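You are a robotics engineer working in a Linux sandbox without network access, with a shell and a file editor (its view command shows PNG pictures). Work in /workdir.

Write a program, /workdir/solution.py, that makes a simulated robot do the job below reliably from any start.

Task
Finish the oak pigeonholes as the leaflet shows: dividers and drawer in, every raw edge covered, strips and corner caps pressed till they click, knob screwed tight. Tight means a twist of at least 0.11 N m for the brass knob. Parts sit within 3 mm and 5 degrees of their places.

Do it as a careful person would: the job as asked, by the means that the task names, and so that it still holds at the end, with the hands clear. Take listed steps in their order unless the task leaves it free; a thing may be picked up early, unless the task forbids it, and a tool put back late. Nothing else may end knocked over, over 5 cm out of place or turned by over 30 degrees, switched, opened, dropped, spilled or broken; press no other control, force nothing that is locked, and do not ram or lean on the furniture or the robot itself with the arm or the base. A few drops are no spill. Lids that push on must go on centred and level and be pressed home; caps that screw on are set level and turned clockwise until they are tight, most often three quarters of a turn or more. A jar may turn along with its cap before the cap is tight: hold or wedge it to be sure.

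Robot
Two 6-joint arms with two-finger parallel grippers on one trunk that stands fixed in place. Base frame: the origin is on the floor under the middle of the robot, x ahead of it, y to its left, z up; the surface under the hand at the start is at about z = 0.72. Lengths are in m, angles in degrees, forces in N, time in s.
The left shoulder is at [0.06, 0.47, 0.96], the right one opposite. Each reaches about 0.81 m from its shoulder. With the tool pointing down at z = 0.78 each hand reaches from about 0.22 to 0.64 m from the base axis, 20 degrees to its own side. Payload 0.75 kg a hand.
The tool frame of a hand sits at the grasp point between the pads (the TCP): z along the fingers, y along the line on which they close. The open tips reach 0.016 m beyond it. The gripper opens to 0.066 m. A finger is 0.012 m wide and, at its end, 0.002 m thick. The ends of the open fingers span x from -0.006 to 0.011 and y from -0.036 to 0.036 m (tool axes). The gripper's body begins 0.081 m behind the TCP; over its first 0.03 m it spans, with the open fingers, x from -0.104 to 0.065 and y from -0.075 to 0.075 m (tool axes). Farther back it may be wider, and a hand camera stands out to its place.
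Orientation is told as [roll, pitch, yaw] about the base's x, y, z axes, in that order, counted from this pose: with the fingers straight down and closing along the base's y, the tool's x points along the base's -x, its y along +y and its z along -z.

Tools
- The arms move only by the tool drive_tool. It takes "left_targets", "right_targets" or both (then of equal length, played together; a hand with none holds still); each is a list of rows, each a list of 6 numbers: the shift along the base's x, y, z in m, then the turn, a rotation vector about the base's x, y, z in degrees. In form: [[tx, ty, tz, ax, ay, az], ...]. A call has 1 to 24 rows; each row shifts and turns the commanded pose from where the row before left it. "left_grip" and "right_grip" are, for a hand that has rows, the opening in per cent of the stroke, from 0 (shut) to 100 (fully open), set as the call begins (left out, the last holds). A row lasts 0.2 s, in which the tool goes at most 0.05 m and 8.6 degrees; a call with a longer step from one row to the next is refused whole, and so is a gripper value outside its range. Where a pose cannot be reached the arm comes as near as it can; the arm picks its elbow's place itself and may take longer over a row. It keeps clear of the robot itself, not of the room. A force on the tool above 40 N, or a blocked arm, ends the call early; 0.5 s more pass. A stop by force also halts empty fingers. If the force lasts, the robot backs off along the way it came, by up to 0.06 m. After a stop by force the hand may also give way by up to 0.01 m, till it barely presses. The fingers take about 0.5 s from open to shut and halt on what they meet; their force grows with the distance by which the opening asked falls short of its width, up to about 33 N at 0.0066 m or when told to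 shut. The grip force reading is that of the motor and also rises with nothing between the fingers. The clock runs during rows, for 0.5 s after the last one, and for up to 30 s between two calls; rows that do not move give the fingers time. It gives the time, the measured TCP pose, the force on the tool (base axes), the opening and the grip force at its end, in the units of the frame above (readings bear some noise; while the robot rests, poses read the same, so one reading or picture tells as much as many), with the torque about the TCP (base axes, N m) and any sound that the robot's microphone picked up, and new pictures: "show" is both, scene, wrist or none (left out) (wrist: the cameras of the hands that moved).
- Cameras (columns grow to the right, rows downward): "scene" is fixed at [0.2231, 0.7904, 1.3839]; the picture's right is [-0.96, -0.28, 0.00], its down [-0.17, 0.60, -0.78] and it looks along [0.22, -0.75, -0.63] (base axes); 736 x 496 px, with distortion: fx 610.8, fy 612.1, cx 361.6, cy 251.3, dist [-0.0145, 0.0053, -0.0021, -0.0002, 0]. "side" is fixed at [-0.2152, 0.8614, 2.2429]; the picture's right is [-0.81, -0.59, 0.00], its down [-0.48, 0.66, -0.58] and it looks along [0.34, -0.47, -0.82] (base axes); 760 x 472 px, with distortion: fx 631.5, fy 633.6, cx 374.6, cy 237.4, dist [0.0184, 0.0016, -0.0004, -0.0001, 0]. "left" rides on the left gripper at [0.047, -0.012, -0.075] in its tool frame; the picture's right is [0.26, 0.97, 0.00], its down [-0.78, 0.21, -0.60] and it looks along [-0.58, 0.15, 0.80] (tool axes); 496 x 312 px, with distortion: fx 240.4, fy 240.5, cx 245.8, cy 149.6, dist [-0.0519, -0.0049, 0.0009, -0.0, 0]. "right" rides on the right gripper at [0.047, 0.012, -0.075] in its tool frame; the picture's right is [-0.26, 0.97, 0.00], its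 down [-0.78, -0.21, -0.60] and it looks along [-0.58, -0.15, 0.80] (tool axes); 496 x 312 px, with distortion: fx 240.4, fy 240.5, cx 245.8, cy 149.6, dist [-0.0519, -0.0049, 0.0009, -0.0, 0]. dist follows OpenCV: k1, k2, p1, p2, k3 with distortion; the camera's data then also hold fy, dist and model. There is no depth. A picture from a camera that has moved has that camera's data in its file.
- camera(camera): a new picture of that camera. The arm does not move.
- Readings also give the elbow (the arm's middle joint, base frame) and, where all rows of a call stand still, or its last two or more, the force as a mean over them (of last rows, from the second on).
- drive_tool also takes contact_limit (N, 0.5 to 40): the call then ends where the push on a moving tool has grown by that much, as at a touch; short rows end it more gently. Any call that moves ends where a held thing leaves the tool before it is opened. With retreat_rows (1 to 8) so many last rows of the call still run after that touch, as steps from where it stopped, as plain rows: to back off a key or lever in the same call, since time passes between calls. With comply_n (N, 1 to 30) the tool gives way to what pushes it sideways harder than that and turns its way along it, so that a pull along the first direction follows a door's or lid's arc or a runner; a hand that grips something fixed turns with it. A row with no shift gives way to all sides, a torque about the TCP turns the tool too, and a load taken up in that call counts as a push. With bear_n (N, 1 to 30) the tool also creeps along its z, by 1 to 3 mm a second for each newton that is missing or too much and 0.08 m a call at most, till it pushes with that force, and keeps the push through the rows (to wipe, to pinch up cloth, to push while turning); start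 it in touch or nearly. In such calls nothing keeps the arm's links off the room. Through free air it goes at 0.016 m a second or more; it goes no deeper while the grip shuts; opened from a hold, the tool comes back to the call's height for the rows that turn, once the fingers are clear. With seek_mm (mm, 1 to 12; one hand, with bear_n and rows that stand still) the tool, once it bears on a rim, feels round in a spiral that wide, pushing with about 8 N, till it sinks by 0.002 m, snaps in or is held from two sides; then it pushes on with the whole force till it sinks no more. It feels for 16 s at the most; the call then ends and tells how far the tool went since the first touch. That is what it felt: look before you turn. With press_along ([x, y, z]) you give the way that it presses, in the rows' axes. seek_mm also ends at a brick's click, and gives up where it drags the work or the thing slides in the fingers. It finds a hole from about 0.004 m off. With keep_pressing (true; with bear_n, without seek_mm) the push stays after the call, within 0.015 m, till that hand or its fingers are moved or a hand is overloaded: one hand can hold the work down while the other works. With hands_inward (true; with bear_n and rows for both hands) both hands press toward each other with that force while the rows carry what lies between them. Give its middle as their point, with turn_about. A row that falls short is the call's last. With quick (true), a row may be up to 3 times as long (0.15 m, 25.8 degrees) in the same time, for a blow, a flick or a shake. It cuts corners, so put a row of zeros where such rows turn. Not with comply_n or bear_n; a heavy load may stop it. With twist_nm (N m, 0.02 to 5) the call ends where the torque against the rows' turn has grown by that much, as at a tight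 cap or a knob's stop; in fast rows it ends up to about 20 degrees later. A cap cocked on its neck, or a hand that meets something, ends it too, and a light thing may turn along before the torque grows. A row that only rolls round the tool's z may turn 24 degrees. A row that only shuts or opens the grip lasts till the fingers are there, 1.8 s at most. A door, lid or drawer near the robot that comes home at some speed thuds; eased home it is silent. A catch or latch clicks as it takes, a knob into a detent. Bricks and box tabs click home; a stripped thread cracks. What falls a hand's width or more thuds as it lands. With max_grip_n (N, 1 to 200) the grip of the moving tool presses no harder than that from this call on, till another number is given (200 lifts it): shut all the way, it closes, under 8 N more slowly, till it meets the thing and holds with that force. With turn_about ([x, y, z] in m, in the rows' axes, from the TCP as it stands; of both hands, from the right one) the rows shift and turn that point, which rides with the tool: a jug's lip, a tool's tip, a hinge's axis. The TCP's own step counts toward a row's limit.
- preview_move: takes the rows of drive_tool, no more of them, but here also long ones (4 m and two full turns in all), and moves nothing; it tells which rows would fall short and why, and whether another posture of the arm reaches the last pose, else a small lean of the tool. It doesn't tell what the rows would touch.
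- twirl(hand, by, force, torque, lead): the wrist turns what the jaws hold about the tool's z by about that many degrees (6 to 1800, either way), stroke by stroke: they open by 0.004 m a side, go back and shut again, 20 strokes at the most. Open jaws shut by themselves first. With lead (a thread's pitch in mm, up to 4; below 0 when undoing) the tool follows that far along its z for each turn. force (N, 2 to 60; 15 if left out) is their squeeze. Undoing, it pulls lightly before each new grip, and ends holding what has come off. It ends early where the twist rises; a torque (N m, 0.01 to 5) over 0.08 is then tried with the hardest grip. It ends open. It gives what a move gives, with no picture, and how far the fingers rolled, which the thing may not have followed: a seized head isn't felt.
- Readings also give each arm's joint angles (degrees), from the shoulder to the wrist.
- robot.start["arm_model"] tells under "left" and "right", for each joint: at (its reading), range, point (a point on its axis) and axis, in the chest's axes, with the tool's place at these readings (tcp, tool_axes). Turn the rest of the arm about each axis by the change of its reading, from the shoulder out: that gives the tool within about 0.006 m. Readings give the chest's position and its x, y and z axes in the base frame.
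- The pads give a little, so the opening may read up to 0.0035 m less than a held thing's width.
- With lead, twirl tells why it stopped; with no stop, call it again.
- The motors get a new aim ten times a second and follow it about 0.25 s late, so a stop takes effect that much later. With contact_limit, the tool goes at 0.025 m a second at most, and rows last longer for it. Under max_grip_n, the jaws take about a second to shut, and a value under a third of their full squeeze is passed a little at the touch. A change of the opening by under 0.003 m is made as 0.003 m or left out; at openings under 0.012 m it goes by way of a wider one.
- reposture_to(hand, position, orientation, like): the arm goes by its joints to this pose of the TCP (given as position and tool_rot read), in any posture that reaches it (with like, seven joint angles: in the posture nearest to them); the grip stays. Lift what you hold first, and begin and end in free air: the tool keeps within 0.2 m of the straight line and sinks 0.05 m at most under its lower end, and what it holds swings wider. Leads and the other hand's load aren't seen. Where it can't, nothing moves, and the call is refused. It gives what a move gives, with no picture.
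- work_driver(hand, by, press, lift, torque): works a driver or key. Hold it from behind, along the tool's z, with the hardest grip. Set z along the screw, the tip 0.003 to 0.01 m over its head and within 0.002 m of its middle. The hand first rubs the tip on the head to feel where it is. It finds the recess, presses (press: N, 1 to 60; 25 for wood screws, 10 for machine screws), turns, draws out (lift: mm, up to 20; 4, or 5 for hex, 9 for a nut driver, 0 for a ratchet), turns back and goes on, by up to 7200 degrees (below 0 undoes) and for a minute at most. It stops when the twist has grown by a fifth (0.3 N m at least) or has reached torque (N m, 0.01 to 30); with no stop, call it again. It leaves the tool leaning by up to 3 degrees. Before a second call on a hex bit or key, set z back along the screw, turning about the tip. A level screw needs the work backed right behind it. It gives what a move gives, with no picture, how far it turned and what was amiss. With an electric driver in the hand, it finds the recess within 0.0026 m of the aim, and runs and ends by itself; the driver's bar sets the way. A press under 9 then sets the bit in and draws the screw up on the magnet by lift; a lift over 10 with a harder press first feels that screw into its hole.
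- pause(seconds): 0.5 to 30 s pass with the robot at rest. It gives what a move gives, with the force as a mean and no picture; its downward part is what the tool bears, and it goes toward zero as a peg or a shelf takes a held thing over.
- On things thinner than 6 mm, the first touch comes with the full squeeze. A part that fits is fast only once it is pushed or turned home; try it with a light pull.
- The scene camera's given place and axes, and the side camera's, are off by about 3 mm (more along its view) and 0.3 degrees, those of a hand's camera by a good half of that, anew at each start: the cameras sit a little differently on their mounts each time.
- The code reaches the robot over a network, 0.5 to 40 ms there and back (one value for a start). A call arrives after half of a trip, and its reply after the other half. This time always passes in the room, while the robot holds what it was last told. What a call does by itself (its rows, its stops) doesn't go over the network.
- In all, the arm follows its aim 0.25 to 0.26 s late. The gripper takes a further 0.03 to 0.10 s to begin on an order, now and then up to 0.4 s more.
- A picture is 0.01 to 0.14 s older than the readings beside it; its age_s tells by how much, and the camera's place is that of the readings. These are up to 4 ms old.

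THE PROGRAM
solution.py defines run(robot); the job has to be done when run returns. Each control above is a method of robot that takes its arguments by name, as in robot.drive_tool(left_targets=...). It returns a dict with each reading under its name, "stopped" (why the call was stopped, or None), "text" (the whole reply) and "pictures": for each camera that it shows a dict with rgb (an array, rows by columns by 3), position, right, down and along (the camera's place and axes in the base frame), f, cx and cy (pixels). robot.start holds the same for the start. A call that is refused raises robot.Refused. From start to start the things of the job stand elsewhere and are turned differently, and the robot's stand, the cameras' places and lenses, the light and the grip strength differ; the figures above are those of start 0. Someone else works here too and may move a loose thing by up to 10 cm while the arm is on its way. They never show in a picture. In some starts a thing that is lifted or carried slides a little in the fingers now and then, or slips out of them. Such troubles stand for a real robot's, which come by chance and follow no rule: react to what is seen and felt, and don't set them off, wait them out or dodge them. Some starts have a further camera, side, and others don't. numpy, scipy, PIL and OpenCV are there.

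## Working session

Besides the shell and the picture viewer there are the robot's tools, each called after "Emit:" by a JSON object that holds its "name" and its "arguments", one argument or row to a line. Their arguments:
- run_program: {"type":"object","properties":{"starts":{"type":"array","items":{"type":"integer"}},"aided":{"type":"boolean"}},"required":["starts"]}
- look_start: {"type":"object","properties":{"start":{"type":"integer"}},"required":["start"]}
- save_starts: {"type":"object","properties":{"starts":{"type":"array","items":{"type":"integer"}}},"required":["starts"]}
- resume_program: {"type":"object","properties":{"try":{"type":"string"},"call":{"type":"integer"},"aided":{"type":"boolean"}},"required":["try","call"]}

Start 0 reads:
clock: 0.0
left_position: [0.3247, 0.1413, 1.0402]
left_tool_rot: [0.9, 0.8, -0.1]
left_force: [1.3, 0.4, 0.9]
left_ft_torque: [0.0, 0.01, -0.02]
left_grip_width: 0.066
left_grasp_force: 0.1
left_joint angles: [51.1, 13.1, 0.0, 76.7, 0.1, 91.4, 51.0]
left_elbow: [0.139, 0.3721, 1.239]
right_position: [0.3255, -0.1366, 1.0435]
right_tool_rot: [-0.9, 0.8, 0.3]
right_force: [0.1, 0.8, 0.1]
right_ft_torque: [0.02, 0.04, -0.03]
right_grip_width: 0.066
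right_grasp_force: 0.0
right_joint angles: [51.4, 14.1, 0.0, 74.7, 0.1, 92.5, 51.0]
right_elbow: [0.1411, -0.368, 1.2368]
chest position: [0.0001, -0.0001, 0.9601]
chest axes: [[1.0, -0.0004, 0.0], [0.0004, 1.0, 0.0], [0.0, 0.0, 1.0]]
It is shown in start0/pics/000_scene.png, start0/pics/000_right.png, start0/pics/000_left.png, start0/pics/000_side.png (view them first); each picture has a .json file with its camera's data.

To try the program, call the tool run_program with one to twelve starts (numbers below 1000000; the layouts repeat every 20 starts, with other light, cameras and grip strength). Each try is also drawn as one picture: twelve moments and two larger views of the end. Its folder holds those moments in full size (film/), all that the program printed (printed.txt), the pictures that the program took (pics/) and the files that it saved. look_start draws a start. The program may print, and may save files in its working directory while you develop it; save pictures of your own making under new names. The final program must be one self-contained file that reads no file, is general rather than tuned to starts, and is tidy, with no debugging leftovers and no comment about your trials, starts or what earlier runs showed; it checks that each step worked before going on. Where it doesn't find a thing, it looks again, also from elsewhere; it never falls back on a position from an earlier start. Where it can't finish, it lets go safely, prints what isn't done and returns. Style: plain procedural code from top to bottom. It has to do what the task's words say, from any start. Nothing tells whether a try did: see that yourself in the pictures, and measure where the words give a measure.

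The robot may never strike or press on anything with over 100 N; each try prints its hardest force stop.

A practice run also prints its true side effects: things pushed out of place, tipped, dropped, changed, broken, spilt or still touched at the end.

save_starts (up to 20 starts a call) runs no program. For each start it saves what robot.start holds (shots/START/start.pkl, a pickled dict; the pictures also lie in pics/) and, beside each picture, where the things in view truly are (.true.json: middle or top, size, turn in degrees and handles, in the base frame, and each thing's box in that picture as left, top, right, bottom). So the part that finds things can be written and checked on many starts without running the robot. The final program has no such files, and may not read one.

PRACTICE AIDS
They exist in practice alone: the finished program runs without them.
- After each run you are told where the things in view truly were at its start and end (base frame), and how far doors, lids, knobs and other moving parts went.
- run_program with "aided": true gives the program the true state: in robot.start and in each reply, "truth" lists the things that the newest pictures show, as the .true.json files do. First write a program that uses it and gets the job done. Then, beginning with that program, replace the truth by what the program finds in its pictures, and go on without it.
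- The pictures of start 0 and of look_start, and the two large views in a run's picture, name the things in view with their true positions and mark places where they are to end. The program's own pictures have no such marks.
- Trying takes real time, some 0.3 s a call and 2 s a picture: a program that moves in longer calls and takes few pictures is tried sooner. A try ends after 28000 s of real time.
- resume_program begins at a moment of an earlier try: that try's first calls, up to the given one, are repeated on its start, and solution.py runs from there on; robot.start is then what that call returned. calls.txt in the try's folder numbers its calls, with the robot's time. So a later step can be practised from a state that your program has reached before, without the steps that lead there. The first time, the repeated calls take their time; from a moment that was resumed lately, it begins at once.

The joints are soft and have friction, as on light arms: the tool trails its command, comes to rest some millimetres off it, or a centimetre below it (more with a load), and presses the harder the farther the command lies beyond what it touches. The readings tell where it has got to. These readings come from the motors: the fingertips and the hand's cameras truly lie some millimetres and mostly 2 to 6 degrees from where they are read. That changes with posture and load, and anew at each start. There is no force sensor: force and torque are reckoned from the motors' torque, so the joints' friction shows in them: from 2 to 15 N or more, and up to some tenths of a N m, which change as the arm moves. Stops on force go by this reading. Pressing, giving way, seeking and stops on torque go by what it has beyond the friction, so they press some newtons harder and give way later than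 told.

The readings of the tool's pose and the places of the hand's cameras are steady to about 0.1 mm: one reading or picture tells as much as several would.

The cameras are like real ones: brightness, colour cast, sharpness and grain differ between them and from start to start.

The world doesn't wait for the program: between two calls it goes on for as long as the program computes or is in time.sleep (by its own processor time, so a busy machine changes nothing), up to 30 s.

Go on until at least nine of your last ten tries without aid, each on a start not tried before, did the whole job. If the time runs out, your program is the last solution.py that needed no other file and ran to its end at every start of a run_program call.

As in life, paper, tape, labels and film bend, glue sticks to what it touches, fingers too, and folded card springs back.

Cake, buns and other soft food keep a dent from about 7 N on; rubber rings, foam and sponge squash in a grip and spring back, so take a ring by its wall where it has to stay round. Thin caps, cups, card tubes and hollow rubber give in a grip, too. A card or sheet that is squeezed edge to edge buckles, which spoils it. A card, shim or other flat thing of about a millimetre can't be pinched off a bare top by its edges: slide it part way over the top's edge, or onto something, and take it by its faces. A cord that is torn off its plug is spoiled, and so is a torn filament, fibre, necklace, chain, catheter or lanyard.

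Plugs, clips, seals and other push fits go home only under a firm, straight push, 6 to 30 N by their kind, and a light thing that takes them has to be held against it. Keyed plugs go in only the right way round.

```bash
cd /workdir; ls -laR . | head -50; for f in start0/pics/*.json; do echo $f; cat $f; echo; done; nproc; python3 -V; pip list 2>/dev/null
```

```text
.:
total 16
drwxr-xr-x  4 agent agent 4096 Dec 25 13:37 .
drwxr-xr-x 22 root  root  4096 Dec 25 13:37 ..
drwxr-xr-x  2 agent agent 4096 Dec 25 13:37 pics
drwxr-xr-x  3 agent agent 4096 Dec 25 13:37 start0

./pics:
total 8
drwxr-xr-x 2 agent agent 4096 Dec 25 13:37 .
drwxr-xr-x 4 agent agent 4096 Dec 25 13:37 ..

./start0:
total 12
drwxr-xr-x 3 agent agent 4096 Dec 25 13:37 .
drwxr-xr-x 4 agent agent 4096 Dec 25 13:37 ..
drwxr-xr-x 2 agent agent 4096 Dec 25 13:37 pics

./start0/pics:
total 1540
drwxr-xr-x 2 agent agent   4096 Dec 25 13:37 .
drwxr-xr-x 3 agent agent   4096 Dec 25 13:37 ..
-rw-r--r-- 1 agent agent    273 Jan  1  1970 000_left.json
-rw-r--r-- 1 agent agent 261468 Jan  1  1970 000_left.png
-rw-r--r-- 1 agent agent    277 Jan  1  1970 000_right.json
-rw-r--r-- 1 agent agent 255741 Jan  1  1970 000_right.png
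-rw-r--r-- 1 agent agent    279 Jan  1  1970 000_scene.json
-rw-r--r-- 1 agent agent 503822 Jan  1  1970 000_scene.png
-rw-r--r-- 1 agent agent    277 Jan  1  1970 000_side.json
-rw-r--r-- 1 agent agent 523416 Jan  1  1970 000_side.png
start0/pics/000_left.json
{"position": [0.2789, 0.1275, 1.1166], "right": [-0.2541, 0.967, 0.0185], "down": [0.7837, 0.1946, 0.5899], "along": [0.5669, 0.1645, -0.8072], "f": 240.4, "cx": 245.8, "cy": 149.6, "fy": 240.5, "dist": [-0.0519, -0.0049, 0.0009, -0.0, 0], "model": "radial", "age_s": 0.09}
start0/pics/000_right.json
{"position": [0.2795, -0.1233, 1.1192], "right": [0.2499, 0.9681, -0.0184], "down": [0.7852, -0.1916, 0.5889], "along": [0.5666, -0.1616, -0.808], "f": 240.4, "cx": 245.8, "cy": 149.6, "fy": 240.5, "dist": [-0.0519, -0.0049, 0.0009, -0.0, 0], "model": "radial", "age_s": 0.092}
start0/pics/000_scene.json
{"position": [0.2231, 0.7904, 1.3839], "right": [-0.9604, -0.2785, 0.0], "down": [-0.1741, 0.6005, -0.7804], "along": [0.2174, -0.7496, -0.6252], "f": 610.8, "cx": 361.6, "cy": 251.3, "fy": 612.1, "dist": [-0.0145, 0.0053, -0.0021, -0.0002, 0], "model": "radial", "age_s": 0.073}
start0/pics/000_side.json
{"position": [-0.2152, 0.8614, 2.2429], "right": [-0.8073, -0.5901, 0.0], "down": [-0.4823, 0.6598, -0.5762], "along": [0.34, -0.4652, -0.8173], "f": 631.5, "cx": 374.6, "cy": 237.4, "fy": 633.6, "dist": [0.0184, 0.0016, -0.0004, -0.0001, 0], "model": "radial", "age_s": 0.091}
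2
Python 3.13.15
```

View /workdir/start0/pics/000_scene.png

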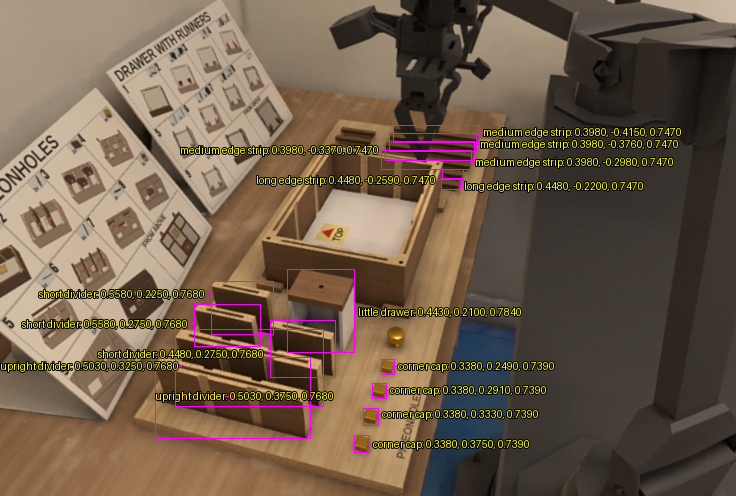

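View /workdir/start0/pics/000_right.png

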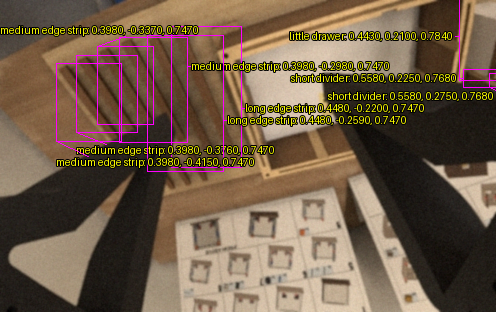

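View /workdir/start0/pics/000_left.png

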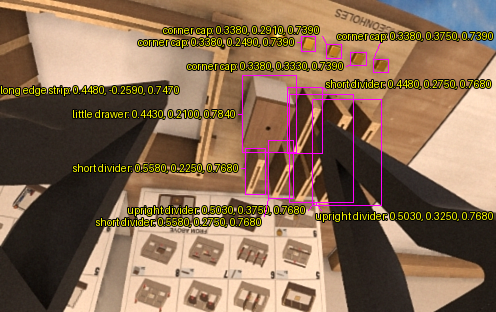

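View /workdir/start0/pics/000_side.png

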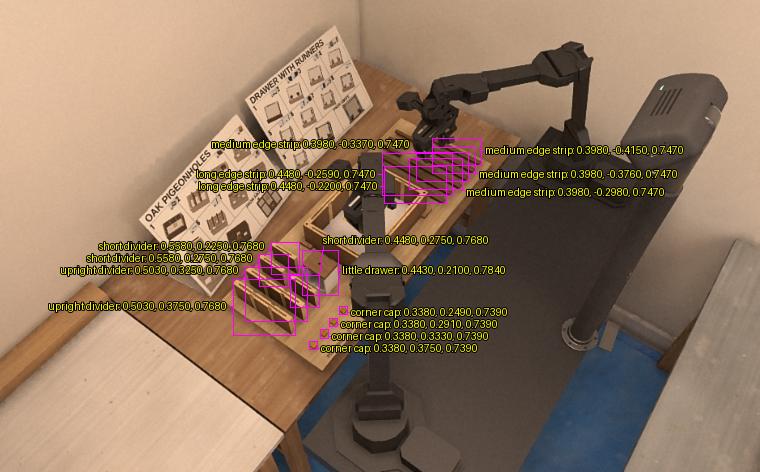

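Emit:
{"name": "save_starts", "arguments": {
  "starts": [0,1,2,3,4,5,6,7,8,9,10,11,12,13,14,15,16,17,18,19]
}}

```text
shots/0: start.pkl, pics/000_scene.true.json, pics/000_right.true.json, pics/000_left.true.json, pics/000_side.true.json
shots/1: start.pkl, pics/000_scene.true.json, pics/000_right.true.json, pics/000_left.true.json, pics/000_side.true.json
shots/2: start.pkl, pics/000_scene.true.json, pics/000_right.true.json, pics/000_left.true.json, pics/000_side.true.json
shots/3: start.pkl, pics/000_scene.true.json, pics/000_right.true.json, pics/000_left.true.json, pics/000_side.true.json
shots/4: start.pkl, pics/000_scene.true.json, pics/000_right.true.json, pics/000_left.true.json, pics/000_side.true.json
shots/5: start.pkl, pics/000_scene.true.json, pics/000_right.true.json, pics/000_left.true.json, pics/000_side.true.json
shots/6: start.pkl, pics/000_scene.true.json, pics/000_right.true.json, pics/000_left.true.json, pics/000_side.true.json
shots/7: start.pkl, pics/000_scene.true.json, pics/000_right.true.json, pics/000_left.true.json, pics/000_side.true.json
shots/8: start.pkl, pics/000_scene.true.json, pics/000_right.true.json, pics/000_left.true.json, pics/000_side.true.json
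shots/9: start.pkl, pics/000_scene.true.json, pics/000_right.true.json, pics/000_left.true.json, pics/000_side.true.json
shots/10: start.pkl, pics/000_scene.true.json, pics/000_right.true.json, pics/000_left.true.json, pics/000_side.true.json
shots/11: start.pkl, pics/000_scene.true.json, pics/000_right.true.json, pics/000_left.true.json, pics/000_side.true.json
shots/12: start.pkl, pics/000_scene.true.json, pics/000_right.true.json, pics/000_left.true.json, pics/000_side.true.json
shots/13: start.pkl, pics/000_scene.true.json, pics/000_right.true.json, pics/000_left.true.json, pics/000_side.true.json
shots/14: start.pkl, pics/000_scene.true.json, pics/000_right.true.json, pics/000_left.true.json, pics/000_side.true.json
shots/15: start.pkl, pics/000_scene.true.json, pics/000_right.true.json, pics/000_left.true.json, pics/000_side.true.json
shots/16: start.pkl, pics/000_scene.true.json, pics/000_right.true.json, pics/000_left.true.json, pics/000_side.true.json
shots/17: start.pkl, pics/000_scene.true.json, pics/000_right.true.json, pics/000_left.true.json, pics/000_side.true.json
shots/18: start.pkl, pics/000_scene.true.json, pics/000_right.true.json, pics/000_left.true.json, pics/000_side.true.json
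shots/19: start.pkl, pics/000_scene.true.json, pics/000_right.true.json, pics/000_left.true.json, pics/000_side.true.json
```

```bash
cd /workdir; ls -R shots/0; cat shots/0/pics/000_scene.true.json; echo; cat shots/0/pics/000_side.true.json; echo; python3 -c "
import pickle
s=pickle.load(open('shots/0/start.pkl','rb'))
for k,v in s.items():
    if k=='pictures':
        for c,p in v.items(): print(c,{a:(b if a!='rgb' else b.shape) for a,b in p.items()})
    else: print(k,repr(v))
"; python3 -c "
import numpy,scipy,cv2,PIL;print(numpy.__version__,scipy.__version__,cv2.__version__,PIL.__version__)"; free -g; python3 -c "import matplotlib"; which gcc cc
```

```text
shots/0:
pics
start.pkl

shots/0/pics:
000_left.json
000_left.png
000_left.true.json
000_right.json
000_right.png
000_right.true.json
000_scene.json
000_scene.png
000_scene.true.json
000_side.json
000_side.png
000_side.true.json
{"time_s": 0.0, "things": [{"name": "upright divider", "centre": [0.503, 0.375, 0.768], "size": [0.016, 0.193, 0.084], "yaw": -90.0, "tilt": 0, "foot_top_z": [0.726, 0.81], "box": [155, 357, 310, 438]}, {"name": "upright divider", "centre": [0.503, 0.325, 0.768], "size": [0.016, 0.193, 0.084], "yaw": -90.0, "tilt": 0, "foot_top_z": [0.726, 0.81], "box": [175, 329, 323, 406]}, {"name": "short divider", "centre": [0.558, 0.275, 0.768], "size": [0.084, 0.012, 0.084], "yaw": 0.0, "tilt": 0, "foot_top_z": [0.726, 0.81], "box": [194, 304, 260, 346]}, {"name": "short divider", "centre": [0.448, 0.275, 0.768], "size": [0.084, 0.012, 0.084], "yaw": 0.0, "tilt": 0, "foot_top_z": [0.726, 0.81], "box": [270, 320, 335, 377]}, {"name": "short divider", "centre": [0.558, 0.225, 0.768], "size": [0.084, 0.012, 0.084], "yaw": 0.0, "tilt": 0, "foot_top_z": [0.726, 0.81], "box": [211, 281, 273, 334]}, {"name":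 "little drawer", "centre": [0.443, 0.21, 0.784], "size": [0.077, 0.054, 0.092], "yaw": 0.0, "tilt": 0, "foot_top_z": [0.738, 0.83], "box": [287, 269, 354, 352]}, {"name": "corner cap", "centre": [0.338, 0.375, 0.739], "size": [0.016, 0.016, 0.018], "yaw": -90.0, "tilt": 0, "foot_top_z": [0.73, 0.748], "box": [354, 435, 369, 452]}, {"name": "corner cap", "centre": [0.338, 0.333, 0.739], "size": [0.016, 0.016, 0.018], "yaw": -90.0, "tilt": 0, "foot_top_z": [0.73, 0.748], "box": [363, 408, 378, 425]}, {"name": "corner cap", "centre": [0.338, 0.291, 0.739], "size": [0.016, 0.016, 0.018], "yaw": -90.0, "tilt": 0, "foot_top_z": [0.73, 0.748], "box": [372, 383, 386, 398]}, {"name": "corner cap", "centre": [0.338, 0.249, 0.739], "size": [0.016, 0.016, 0.018], "yaw": -90.0, "tilt": 0, "foot_top_z": [0.73, 0.748], "box": [381, 359, 394, 374]}, {"name": "long edge strip", "centre": [0.448, -0.22, 0.747], "size": [0.268, 0.016, 0.014], "yaw": 0.0, "tilt": 0, "foot_top_z": [0.74, 0.754], "box": [441, 179, 460, 189]}, {"name": "medium edge strip", "centre": [0.398, -0.298, 0.747], "size": [0.016, 0.187, 0.014], "yaw": -90.0, "tilt": 0, "foot_top_z": [0.74, 0.754], "box": [381, 150, 471, 169]}, {"name": "medium edge strip", "centre": [0.398, -0.376, 0.747], "size": [0.016, 0.187, 0.014], "yaw": -90.0, "tilt": 0, "foot_top_z": [0.74, 0.754], "box": [389, 133, 476, 151]}, {"name": "long edge strip", "centre": [0.448, -0.259, 0.747], "size": [0.268, 0.016, 0.014], "yaw": 0.0, "tilt": 0, "foot_top_z": [0.74, 0.754], "box": [442, 169, 463, 178]}, {"name": "medium edge strip", "centre": [0.398, -0.337, 0.747], "size": [0.016, 0.187, 0.014], "yaw": -90.0, "tilt": 0, "foot_top_z": [0.74, 0.754], "box": [385, 141, 474, 160]}, {"name": "medium edge strip", "centre": [0.398, -0.415, 0.747], "size":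 [0.016, 0.187, 0.014], "yaw": -90.0, "tilt": 0, "foot_top_z": [0.74, 0.754], "box": [393, 125, 479, 142]}]}
{"time_s": 0.0, "things": [{"name": "upright divider", "centre": [0.503, 0.375, 0.768], "size": [0.016, 0.193, 0.084], "yaw": -90.0, "tilt": 0, "foot_top_z": [0.726, 0.81], "box": [233, 279, 295, 335]}, {"name": "upright divider", "centre": [0.503, 0.325, 0.768], "size": [0.016, 0.193, 0.084], "yaw": -90.0, "tilt": 0, "foot_top_z": [0.726, 0.81], "box": [245, 267, 307, 321]}, {"name": "short divider", "centre": [0.558, 0.275, 0.768], "size": [0.084, 0.012, 0.084], "yaw": 0.0, "tilt": 0, "foot_top_z": [0.726, 0.81], "box": [259, 254, 288, 286]}, {"name": "short divider", "centre": [0.448, 0.275, 0.768], "size": [0.084, 0.012, 0.084], "yaw": 0.0, "tilt": 0, "foot_top_z": [0.726, 0.81], "box": [290, 275, 319, 307]}, {"name": "short divider", "centre": [0.558, 0.225, 0.768], "size": [0.084, 0.012, 0.084], "yaw": 0.0, "tilt": 0, "foot_top_z": [0.726, 0.81], "box": [271, 242, 299, 274]}, {"name": "little drawer", "centre": [0.443, 0.21, 0.784], "size": [0.077, 0.054, 0.092], "yaw": 0.0, "tilt": 0, "foot_top_z": [0.738, 0.83], "box": [302, 250, 338, 295]}, {"name": "corner cap", "centre": [0.338, 0.375, 0.739], "size": [0.016, 0.016, 0.018], "yaw": -90.0, "tilt": 0, "foot_top_z": [0.73, 0.748], "box": [309, 341, 317, 349]}, {"name": "corner cap", "centre": [0.338, 0.333, 0.739], "size": [0.016, 0.016, 0.018], "yaw": -90.0, "tilt": 0, "foot_top_z": [0.73, 0.748], "box": [320, 329, 328, 338]}, {"name": "corner cap", "centre": [0.338, 0.291, 0.739], "size": [0.016, 0.016, 0.018], "yaw": -90.0, "tilt": 0, "foot_top_z": [0.73, 0.748], "box": [329, 318, 337, 326]}, {"name": "corner cap", "centre": [0.338, 0.249, 0.739], "size": [0.016, 0.016, 0.018], "yaw": -90.0, "tilt": 0, "foot_top_z":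 [0.73, 0.748], "box": [339, 306, 347, 314]}, {"name": "long edge strip", "centre": [0.448, -0.22, 0.747], "size": [0.268, 0.016, 0.014], "yaw": 0.0, "tilt": 0, "foot_top_z": [0.74, 0.754], "box": [384, 166, 446, 203]}, {"name": "medium edge strip", "centre": [0.398, -0.298, 0.747], "size": [0.016, 0.187, 0.014], "yaw": -90.0, "tilt": 0, "foot_top_z": [0.74, 0.754], "box": [409, 158, 462, 189]}, {"name": "medium edge strip", "centre": [0.398, -0.376, 0.747], "size": [0.016, 0.187, 0.014], "yaw": -90.0, "tilt": 0, "foot_top_z": [0.74, 0.754], "box": [432, 147, 475, 173]}, {"name": "long edge strip", "centre": [0.448, -0.259, 0.747], "size": [0.268, 0.016, 0.014], "yaw": 0.0, "tilt": 0, "foot_top_z": [0.74, 0.754], "box": [382, 153, 452, 195]}, {"name": "medium edge strip", "centre": [0.398, -0.337, 0.747], "size": [0.016, 0.187, 0.014], "yaw": -90.0, "tilt": 0, "foot_top_z": [0.74, 0.754], "box": [416, 152, 468, 181]}, {"name": "medium edge strip", "centre": [0.398, -0.415, 0.747], "size": [0.016, 0.187, 0.014], "yaw": -90.0, "tilt": 0, "foot_top_z": [0.74, 0.754], "box": [432, 138, 481, 165]}]}
stopped None
text 'clock: 0.0\nleft_position: [0.3247, 0.1413, 1.0402]\nleft_tool_rot: [0.9, 0.8, -0.1]\nleft_force: [1.3, 0.4, 0.9]\nleft_ft_torque: [0.0, 0.01, -0.02]\nleft_grip_width: 0.066\nleft_grasp_force: 0.1\nleft_joint angles: [51.1, 13.1, 0.0, 76.7, 0.1, 91.4, 51.0]\nleft_elbow: [0.139, 0.3721, 1.239]\nright_position: [0.3255, -0.1366, 1.0435]\nright_tool_rot: [-0.9, 0.8, 0.3]\nright_force: [0.1, 0.8, 0.1]\nright_ft_torque: [0.02, 0.04, -0.03]\nright_grip_width: 0.066\nright_grasp_force: 0.0\nright_joint angles: [51.4, 14.1, 0.0, 74.7, 0.1, 92.5, 51.0]\nright_elbow: [0.1411, -0.368, 1.2368]\nchest position: [0.0001, -0.0001, 0.9601]\nchest axes: [[1.0, -0.0004, 0.0], [0.0004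, 1.0, 0.0], [0.0, 0.0, 1.0]]'
clock 0.0
left_position [0.3247, 0.1413, 1.0402]
left_tool_rot [0.9, 0.8, -0.1]
left_force [1.3, 0.4, 0.9]
left_ft_torque [0.0, 0.01, -0.02]
left_grip_width 0.066
left_grasp_force 0.1
left_joint angles [51.1, 13.1, 0.0, 76.7, 0.1, 91.4, 51.0]
left_elbow [0.139, 0.3721, 1.239]
right_position [0.3255, -0.1366, 1.0435]
right_tool_rot [-0.9, 0.8, 0.3]
right_force [0.1, 0.8, 0.1]
right_ft_torque [0.02, 0.04, -0.03]
right_grip_width 0.066
right_grasp_force 0.0
right_joint angles [51.4, 14.1, 0.0, 74.7, 0.1, 92.5, 51.0]
right_elbow [0.1411, -0.368, 1.2368]
chest position [0.0001, -0.0001, 0.9601]
chest axes [[1.0, -0.0004, 0.0], [0.0004, 1.0, 0.0], [0.0, 0.0, 1.0]]
scene {'position': array([0.2231, 0.7904, 1.3839]), 'right': array([-0.9604, -0.2785,  0.    ]), 'down': array([-0.1741,  0.6005, -0.7804]), 'along': array([ 0.2174, -0.7496, -0.6252]), 'f': 610.8, 'cx': 361.6, 'cy': 251.3, 'fy': 612.1, 'dist': array([-0.0145,  0.0053, -0.0021, -0.0002,  0.    ]), 'model': 'radial', 'age_s': 0.073, 'rgb': (496, 736, 3)}
right {'position': array([ 0.2795, -0.1233,  1.1192]), 'right': array([ 0.2499,  0.9681, -0.0184]), 'down': array([ 0.7852, -0.1916,  0.5889]), 'along': array([ 0.5666, -0.1616, -0.808 ]), 'f': 240.4, 'cx': 245.8, 'cy': 149.6, 'fy': 240.5, 'dist': array([-0.0519, -0.0049,  0.0009, -0.    ,  0.    ]), 'model': 'radial', 'age_s': 0.092, 'rgb': (312, 496, 3)}
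left {'position': array([0.2789, 0.1275, 1.1166]), 'right': array([-0.2541,  0.967 ,  0.0185]), 'down': array([0.7837, 0.1946, 0.5899]), 'along': array([ 0.5669,  0.1645, -0.8072]), 'f': 240.4, 'cx': 245.8, 'cy': 149.6, 'fy': 240.5, 'dist': array([-0.0519, -0.0049,  0.0009, -0.    ,  0.    ]), 'model': 'radial', 'age_s': 0.09, 'rgb': (312, 496, 3)}
side {'position': array([-0.2152,  0.8614,  2.2429]), 'right': array([-0.8073, -0.5901,  0.    ]), 'down': array([-0.4823,  0.6598, -0.5762]), 'along': array([ 0.34  , -0.4652, -0.8173]), 'f': 631.5, 'cx': 374.6, 'cy': 237.4, 'fy': 633.6, 'dist': array([ 0.0184,  0.0016, -0.0004, -0.0001,  0.    ]), 'model': 'radial', 'age_s': 0.091, 'rgb': (472, 760, 3)}
arm_model {'left': {'at': [51.12, 13.08, 0.0, 76.69, 0.06, 91.42, 50.98], 'range': [[-175.0, 175.0], [-104.0, 70.0], [0.0, 0.0], [2.0, 178.0], [-175.0, 175.0], [-105.0, 126.0], [-175.0, 175.0]], 'point': [[0.06, 0.47, -0.048], [0.06, 0.47, 0.0], [0.06, 0.47, 0.0], [0.139, 0.372, 0.2787], [0.2646, 0.2163, 0.2795], [0.3273, 0.1384, 0.2799], [0.3259, 0.1401, 0.1752]], 'axis': [[0.0, 0.0, -1.0], [0.7785, 0.6277, 0.0], [0.0, 0.0, 0.0], [0.7785, 0.6277, 0.0], [-0.6277, 0.7785, -0.0039], [0.7785, 0.6277, -0.0011], [0.014, -0.0156, 0.9998]], 'slides': [False, False, False, False, False, False, False], 'tcp': [0.3246, 0.1416, 0.0802], 'tool_axes': [[-0.9999, 0.0016, 0.0132], [0.0018, 0.9999, 0.0155], [-0.0132, 0.0156, -0.9998]]}, 'right': {'at': [51.41, 14.07, 0.0, 74.68, 0.13, 92.5, 51.01], 'range': [[-175.0, 175.0], [-104.0, 70.0], [0.0, 0.0], [2.0, 178.0], [-175.0, 175.0], [-105.0, 126.0], [-175.0, 175.0]], 'point': [[0.06, -0.47, -0.0481], [0.06, -0.47, 0.0], [0.06, -0.47, 0.0], [0.1415, -0.3679, 0.2765], [0.2662, -0.2116, 0.2809], [0.3286, -0.1334, 0.2831], [0.327, -0.1351, 0.1783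]], 'axis': [[0.0, 0.0, 1.0], [-0.7816, 0.6238, 0.0], [0.0, 0.0, 0.0], [-0.7816, 0.6238, 0.0], [0.6236, 0.7814, 0.0218], [-0.7816, 0.6237, 0.0022], [-0.0153, -0.0156, -0.9998]], 'slides': [False, False, False, False, False, False, False], 'tcp': [0.3256, -0.1365, 0.0834], 'tool_axes': [[-0.9999, -0.0061, 0.0146], [-0.0063, 0.9999, -0.0155], [-0.0145, -0.0156, -0.9998]]}}
2.3.5 1.16.1 4.12.0 12.3.0
               total        used        free      shared  buff/cache   available
Mem:               3           0           3           0           0           3
Swap:              0           0           0Traceback (most recent call last):
  File "<string>", line 1, in <module>
    import matplotlib
ModuleNotFoundError: No module named 'matplotlib'
which: no gcc in (/usr/local/sbin:/usr/local/bin:/usr/sbin:/usr/bin:/sbin:/bin)
which: no cc in (/usr/local/sbin:/usr/local/bin:/usr/sbin:/usr/bin:/sbin:/bin)
```

```bash
cd /workdir; mkdir -p tmp; cat > tmp/a.py <<'E'
import pickle,numpy as np,cv2,json
ims=[]
for i in range(20):
    s=pickle.load(open(f'shots/{i}/start.pkl','rb'))
    print(i,list(s['pictures']),s['pictures']['scene']['position'],s['pictures']['scene']['rgb'].shape,s['pictures']['left']['rgb'].shape,s['pictures']['left']['f'],s['left_position'],s['chest position'])
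    im=s['pictures']['scene']['rgb'][...,::-1]
    im=cv2.resize(im,(736,496)); cv2.putText(im,str(i),(10,30),0,1,(0,0,255),2)
    ims.append(im)
for k in range(0,20,4):
    cv2.imwrite(f'tmp/m{k}.png',np.vstack([np.hstack(ims[k:k+2]),np.hstack(ims[k+2:k+4])]))
E
python3 tmp/a.py
```

```text
0 ['scene', 'right', 'left', 'side'] [0.2231 0.7904 1.3839] (496, 736, 3) (312, 496, 3) 240.4 [0.3247, 0.1413, 1.0402] [0.0001, -0.0001, 0.9601]
1 ['scene', 'right', 'left', 'side'] [0.0166 0.6595 1.5791] (496, 736, 3) (312, 496, 3) 240.4 [0.3531, 0.224, 1.0425] [-0.0002, -0.0, 0.96]
2 ['scene', 'right', 'left', 'side'] [0.3356 0.884  1.4229] (496, 736, 3) (312, 496, 3) 240.4 [0.3225, 0.1452, 1.0374] [-0.0001, -0.0001, 0.96]
3 ['scene', 'right', 'left', 'side'] [0.1833 0.8806 1.4438] (496, 736, 3) (312, 496, 3) 240.4 [0.3529, 0.225, 1.0499] [0.0, -0.0, 0.9601]
4 ['scene', 'right', 'left', 'side'] [0.1691 0.5745 1.7327] (496, 736, 3) (312, 496, 3) 240.4 [0.3723, 0.1905, 1.019] [0.0001, -0.0, 0.9599]
5 ['scene', 'right', 'left', 'side'] [0.0947 0.829  1.9377] (496, 736, 3) (312, 496, 3) 240.4 [0.3877, 0.1547, 0.9766] [-0.0, 0.0, 0.96]
6 ['scene', 'right', 'left', 'side'] [0.3345 0.8571 1.4066] (496, 736, 3) (312, 496, 3) 240.4 [0.3621, 0.2088, 1.0011] [0.0001, -0.0, 0.96]
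7 ['scene', 'right', 'left', 'side'] [0.3618 0.8084 1.5123] (496, 736, 3) (312, 496, 3) 240.4 [0.3631, 0.2066, 1.0189] [-0.0001, 0.0001, 0.9599]
8 ['scene', 'right', 'left', 'side'] [-0.6555  0.9665  1.9549] (496, 736, 3) (312, 496, 3) 240.4 [0.3234, 0.1446, 1.0282] [0.0001, -0.0001, 0.96]
9 ['scene', 'right', 'left', 'side'] [0.1821 0.7876 1.4345] (496, 736, 3) (312, 496, 3) 240.4 [0.3268, 0.1357, 1.0555] [-0.0001, -0.0001, 0.9598]
10 ['scene', 'right', 'left', 'side'] [0.6128 0.6558 1.6519] (496, 736, 3) (312, 496, 3) 240.4 [0.3277, 0.1333, 1.0568] [0.0002, -0.0001, 0.9602]
11 ['scene', 'right', 'left', 'side'] [0.2032 0.7617 1.5249] (496, 736, 3) (312, 496, 3) 240.4 [0.3123, 0.1673, 1.0902] [-0.0, 0.0, 0.96]
12 ['scene', 'right', 'left', 'side'] [0.3103 0.8417 1.5412] (496, 736, 3) (312, 496, 3) 240.4 [0.3682, 0.1976, 1.0207] [-0.0001, 0.0001, 0.96]
13 ['scene', 'right', 'left', 'side'] [0.0039 0.9949 2.3348] (496, 736, 3) (312, 496, 3) 240.4 [0.3229, 0.1433, 1.0313] [-0.0, -0.0002, 0.9601]
14 ['scene', 'right', 'left', 'side'] [0.1053 0.6916 1.6122] (496, 736, 3) (312, 496, 3) 240.4 [0.3914, 0.2496, 1.0099] [-0.0001, -0.0, 0.9602]
15 ['scene', 'right', 'left', 'side'] [0.4807 0.5522 1.6712] (496, 736, 3) (312, 496, 3) 240.4 [0.3198, 0.1506, 1.0275] [0.0001, 0.0, 0.9601]
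16 ['scene', 'right', 'left', 'side'] [0.6931 0.8571 1.8908] (496, 736, 3) (312, 496, 3) 240.4 [0.3115, 0.1687, 1.0603] [0.0001, 0.0002, 0.96]
17 ['scene', 'right', 'left', 'side'] [0.1531 0.5782 1.7147] (496, 736, 3) (312, 496, 3) 240.4 [0.3654, 0.2032, 1.0048] [-0.0, 0.0, 0.96]
18 ['scene', 'right', 'left', 'side'] [0.7943 0.4462 1.6762] (496, 736, 3) (312, 496, 3) 240.4 [0.3092, 0.1726, 1.0614] [-0.0, 0.0001, 0.9601]
19 ['scene', 'right', 'left', 'side'] [0.3451 0.6385 1.6822] (496, 736, 3) (312, 496, 3) 240.4 [0.3207, 0.1498, 1.0487] [0.0, -0.0, 0.9601]
```

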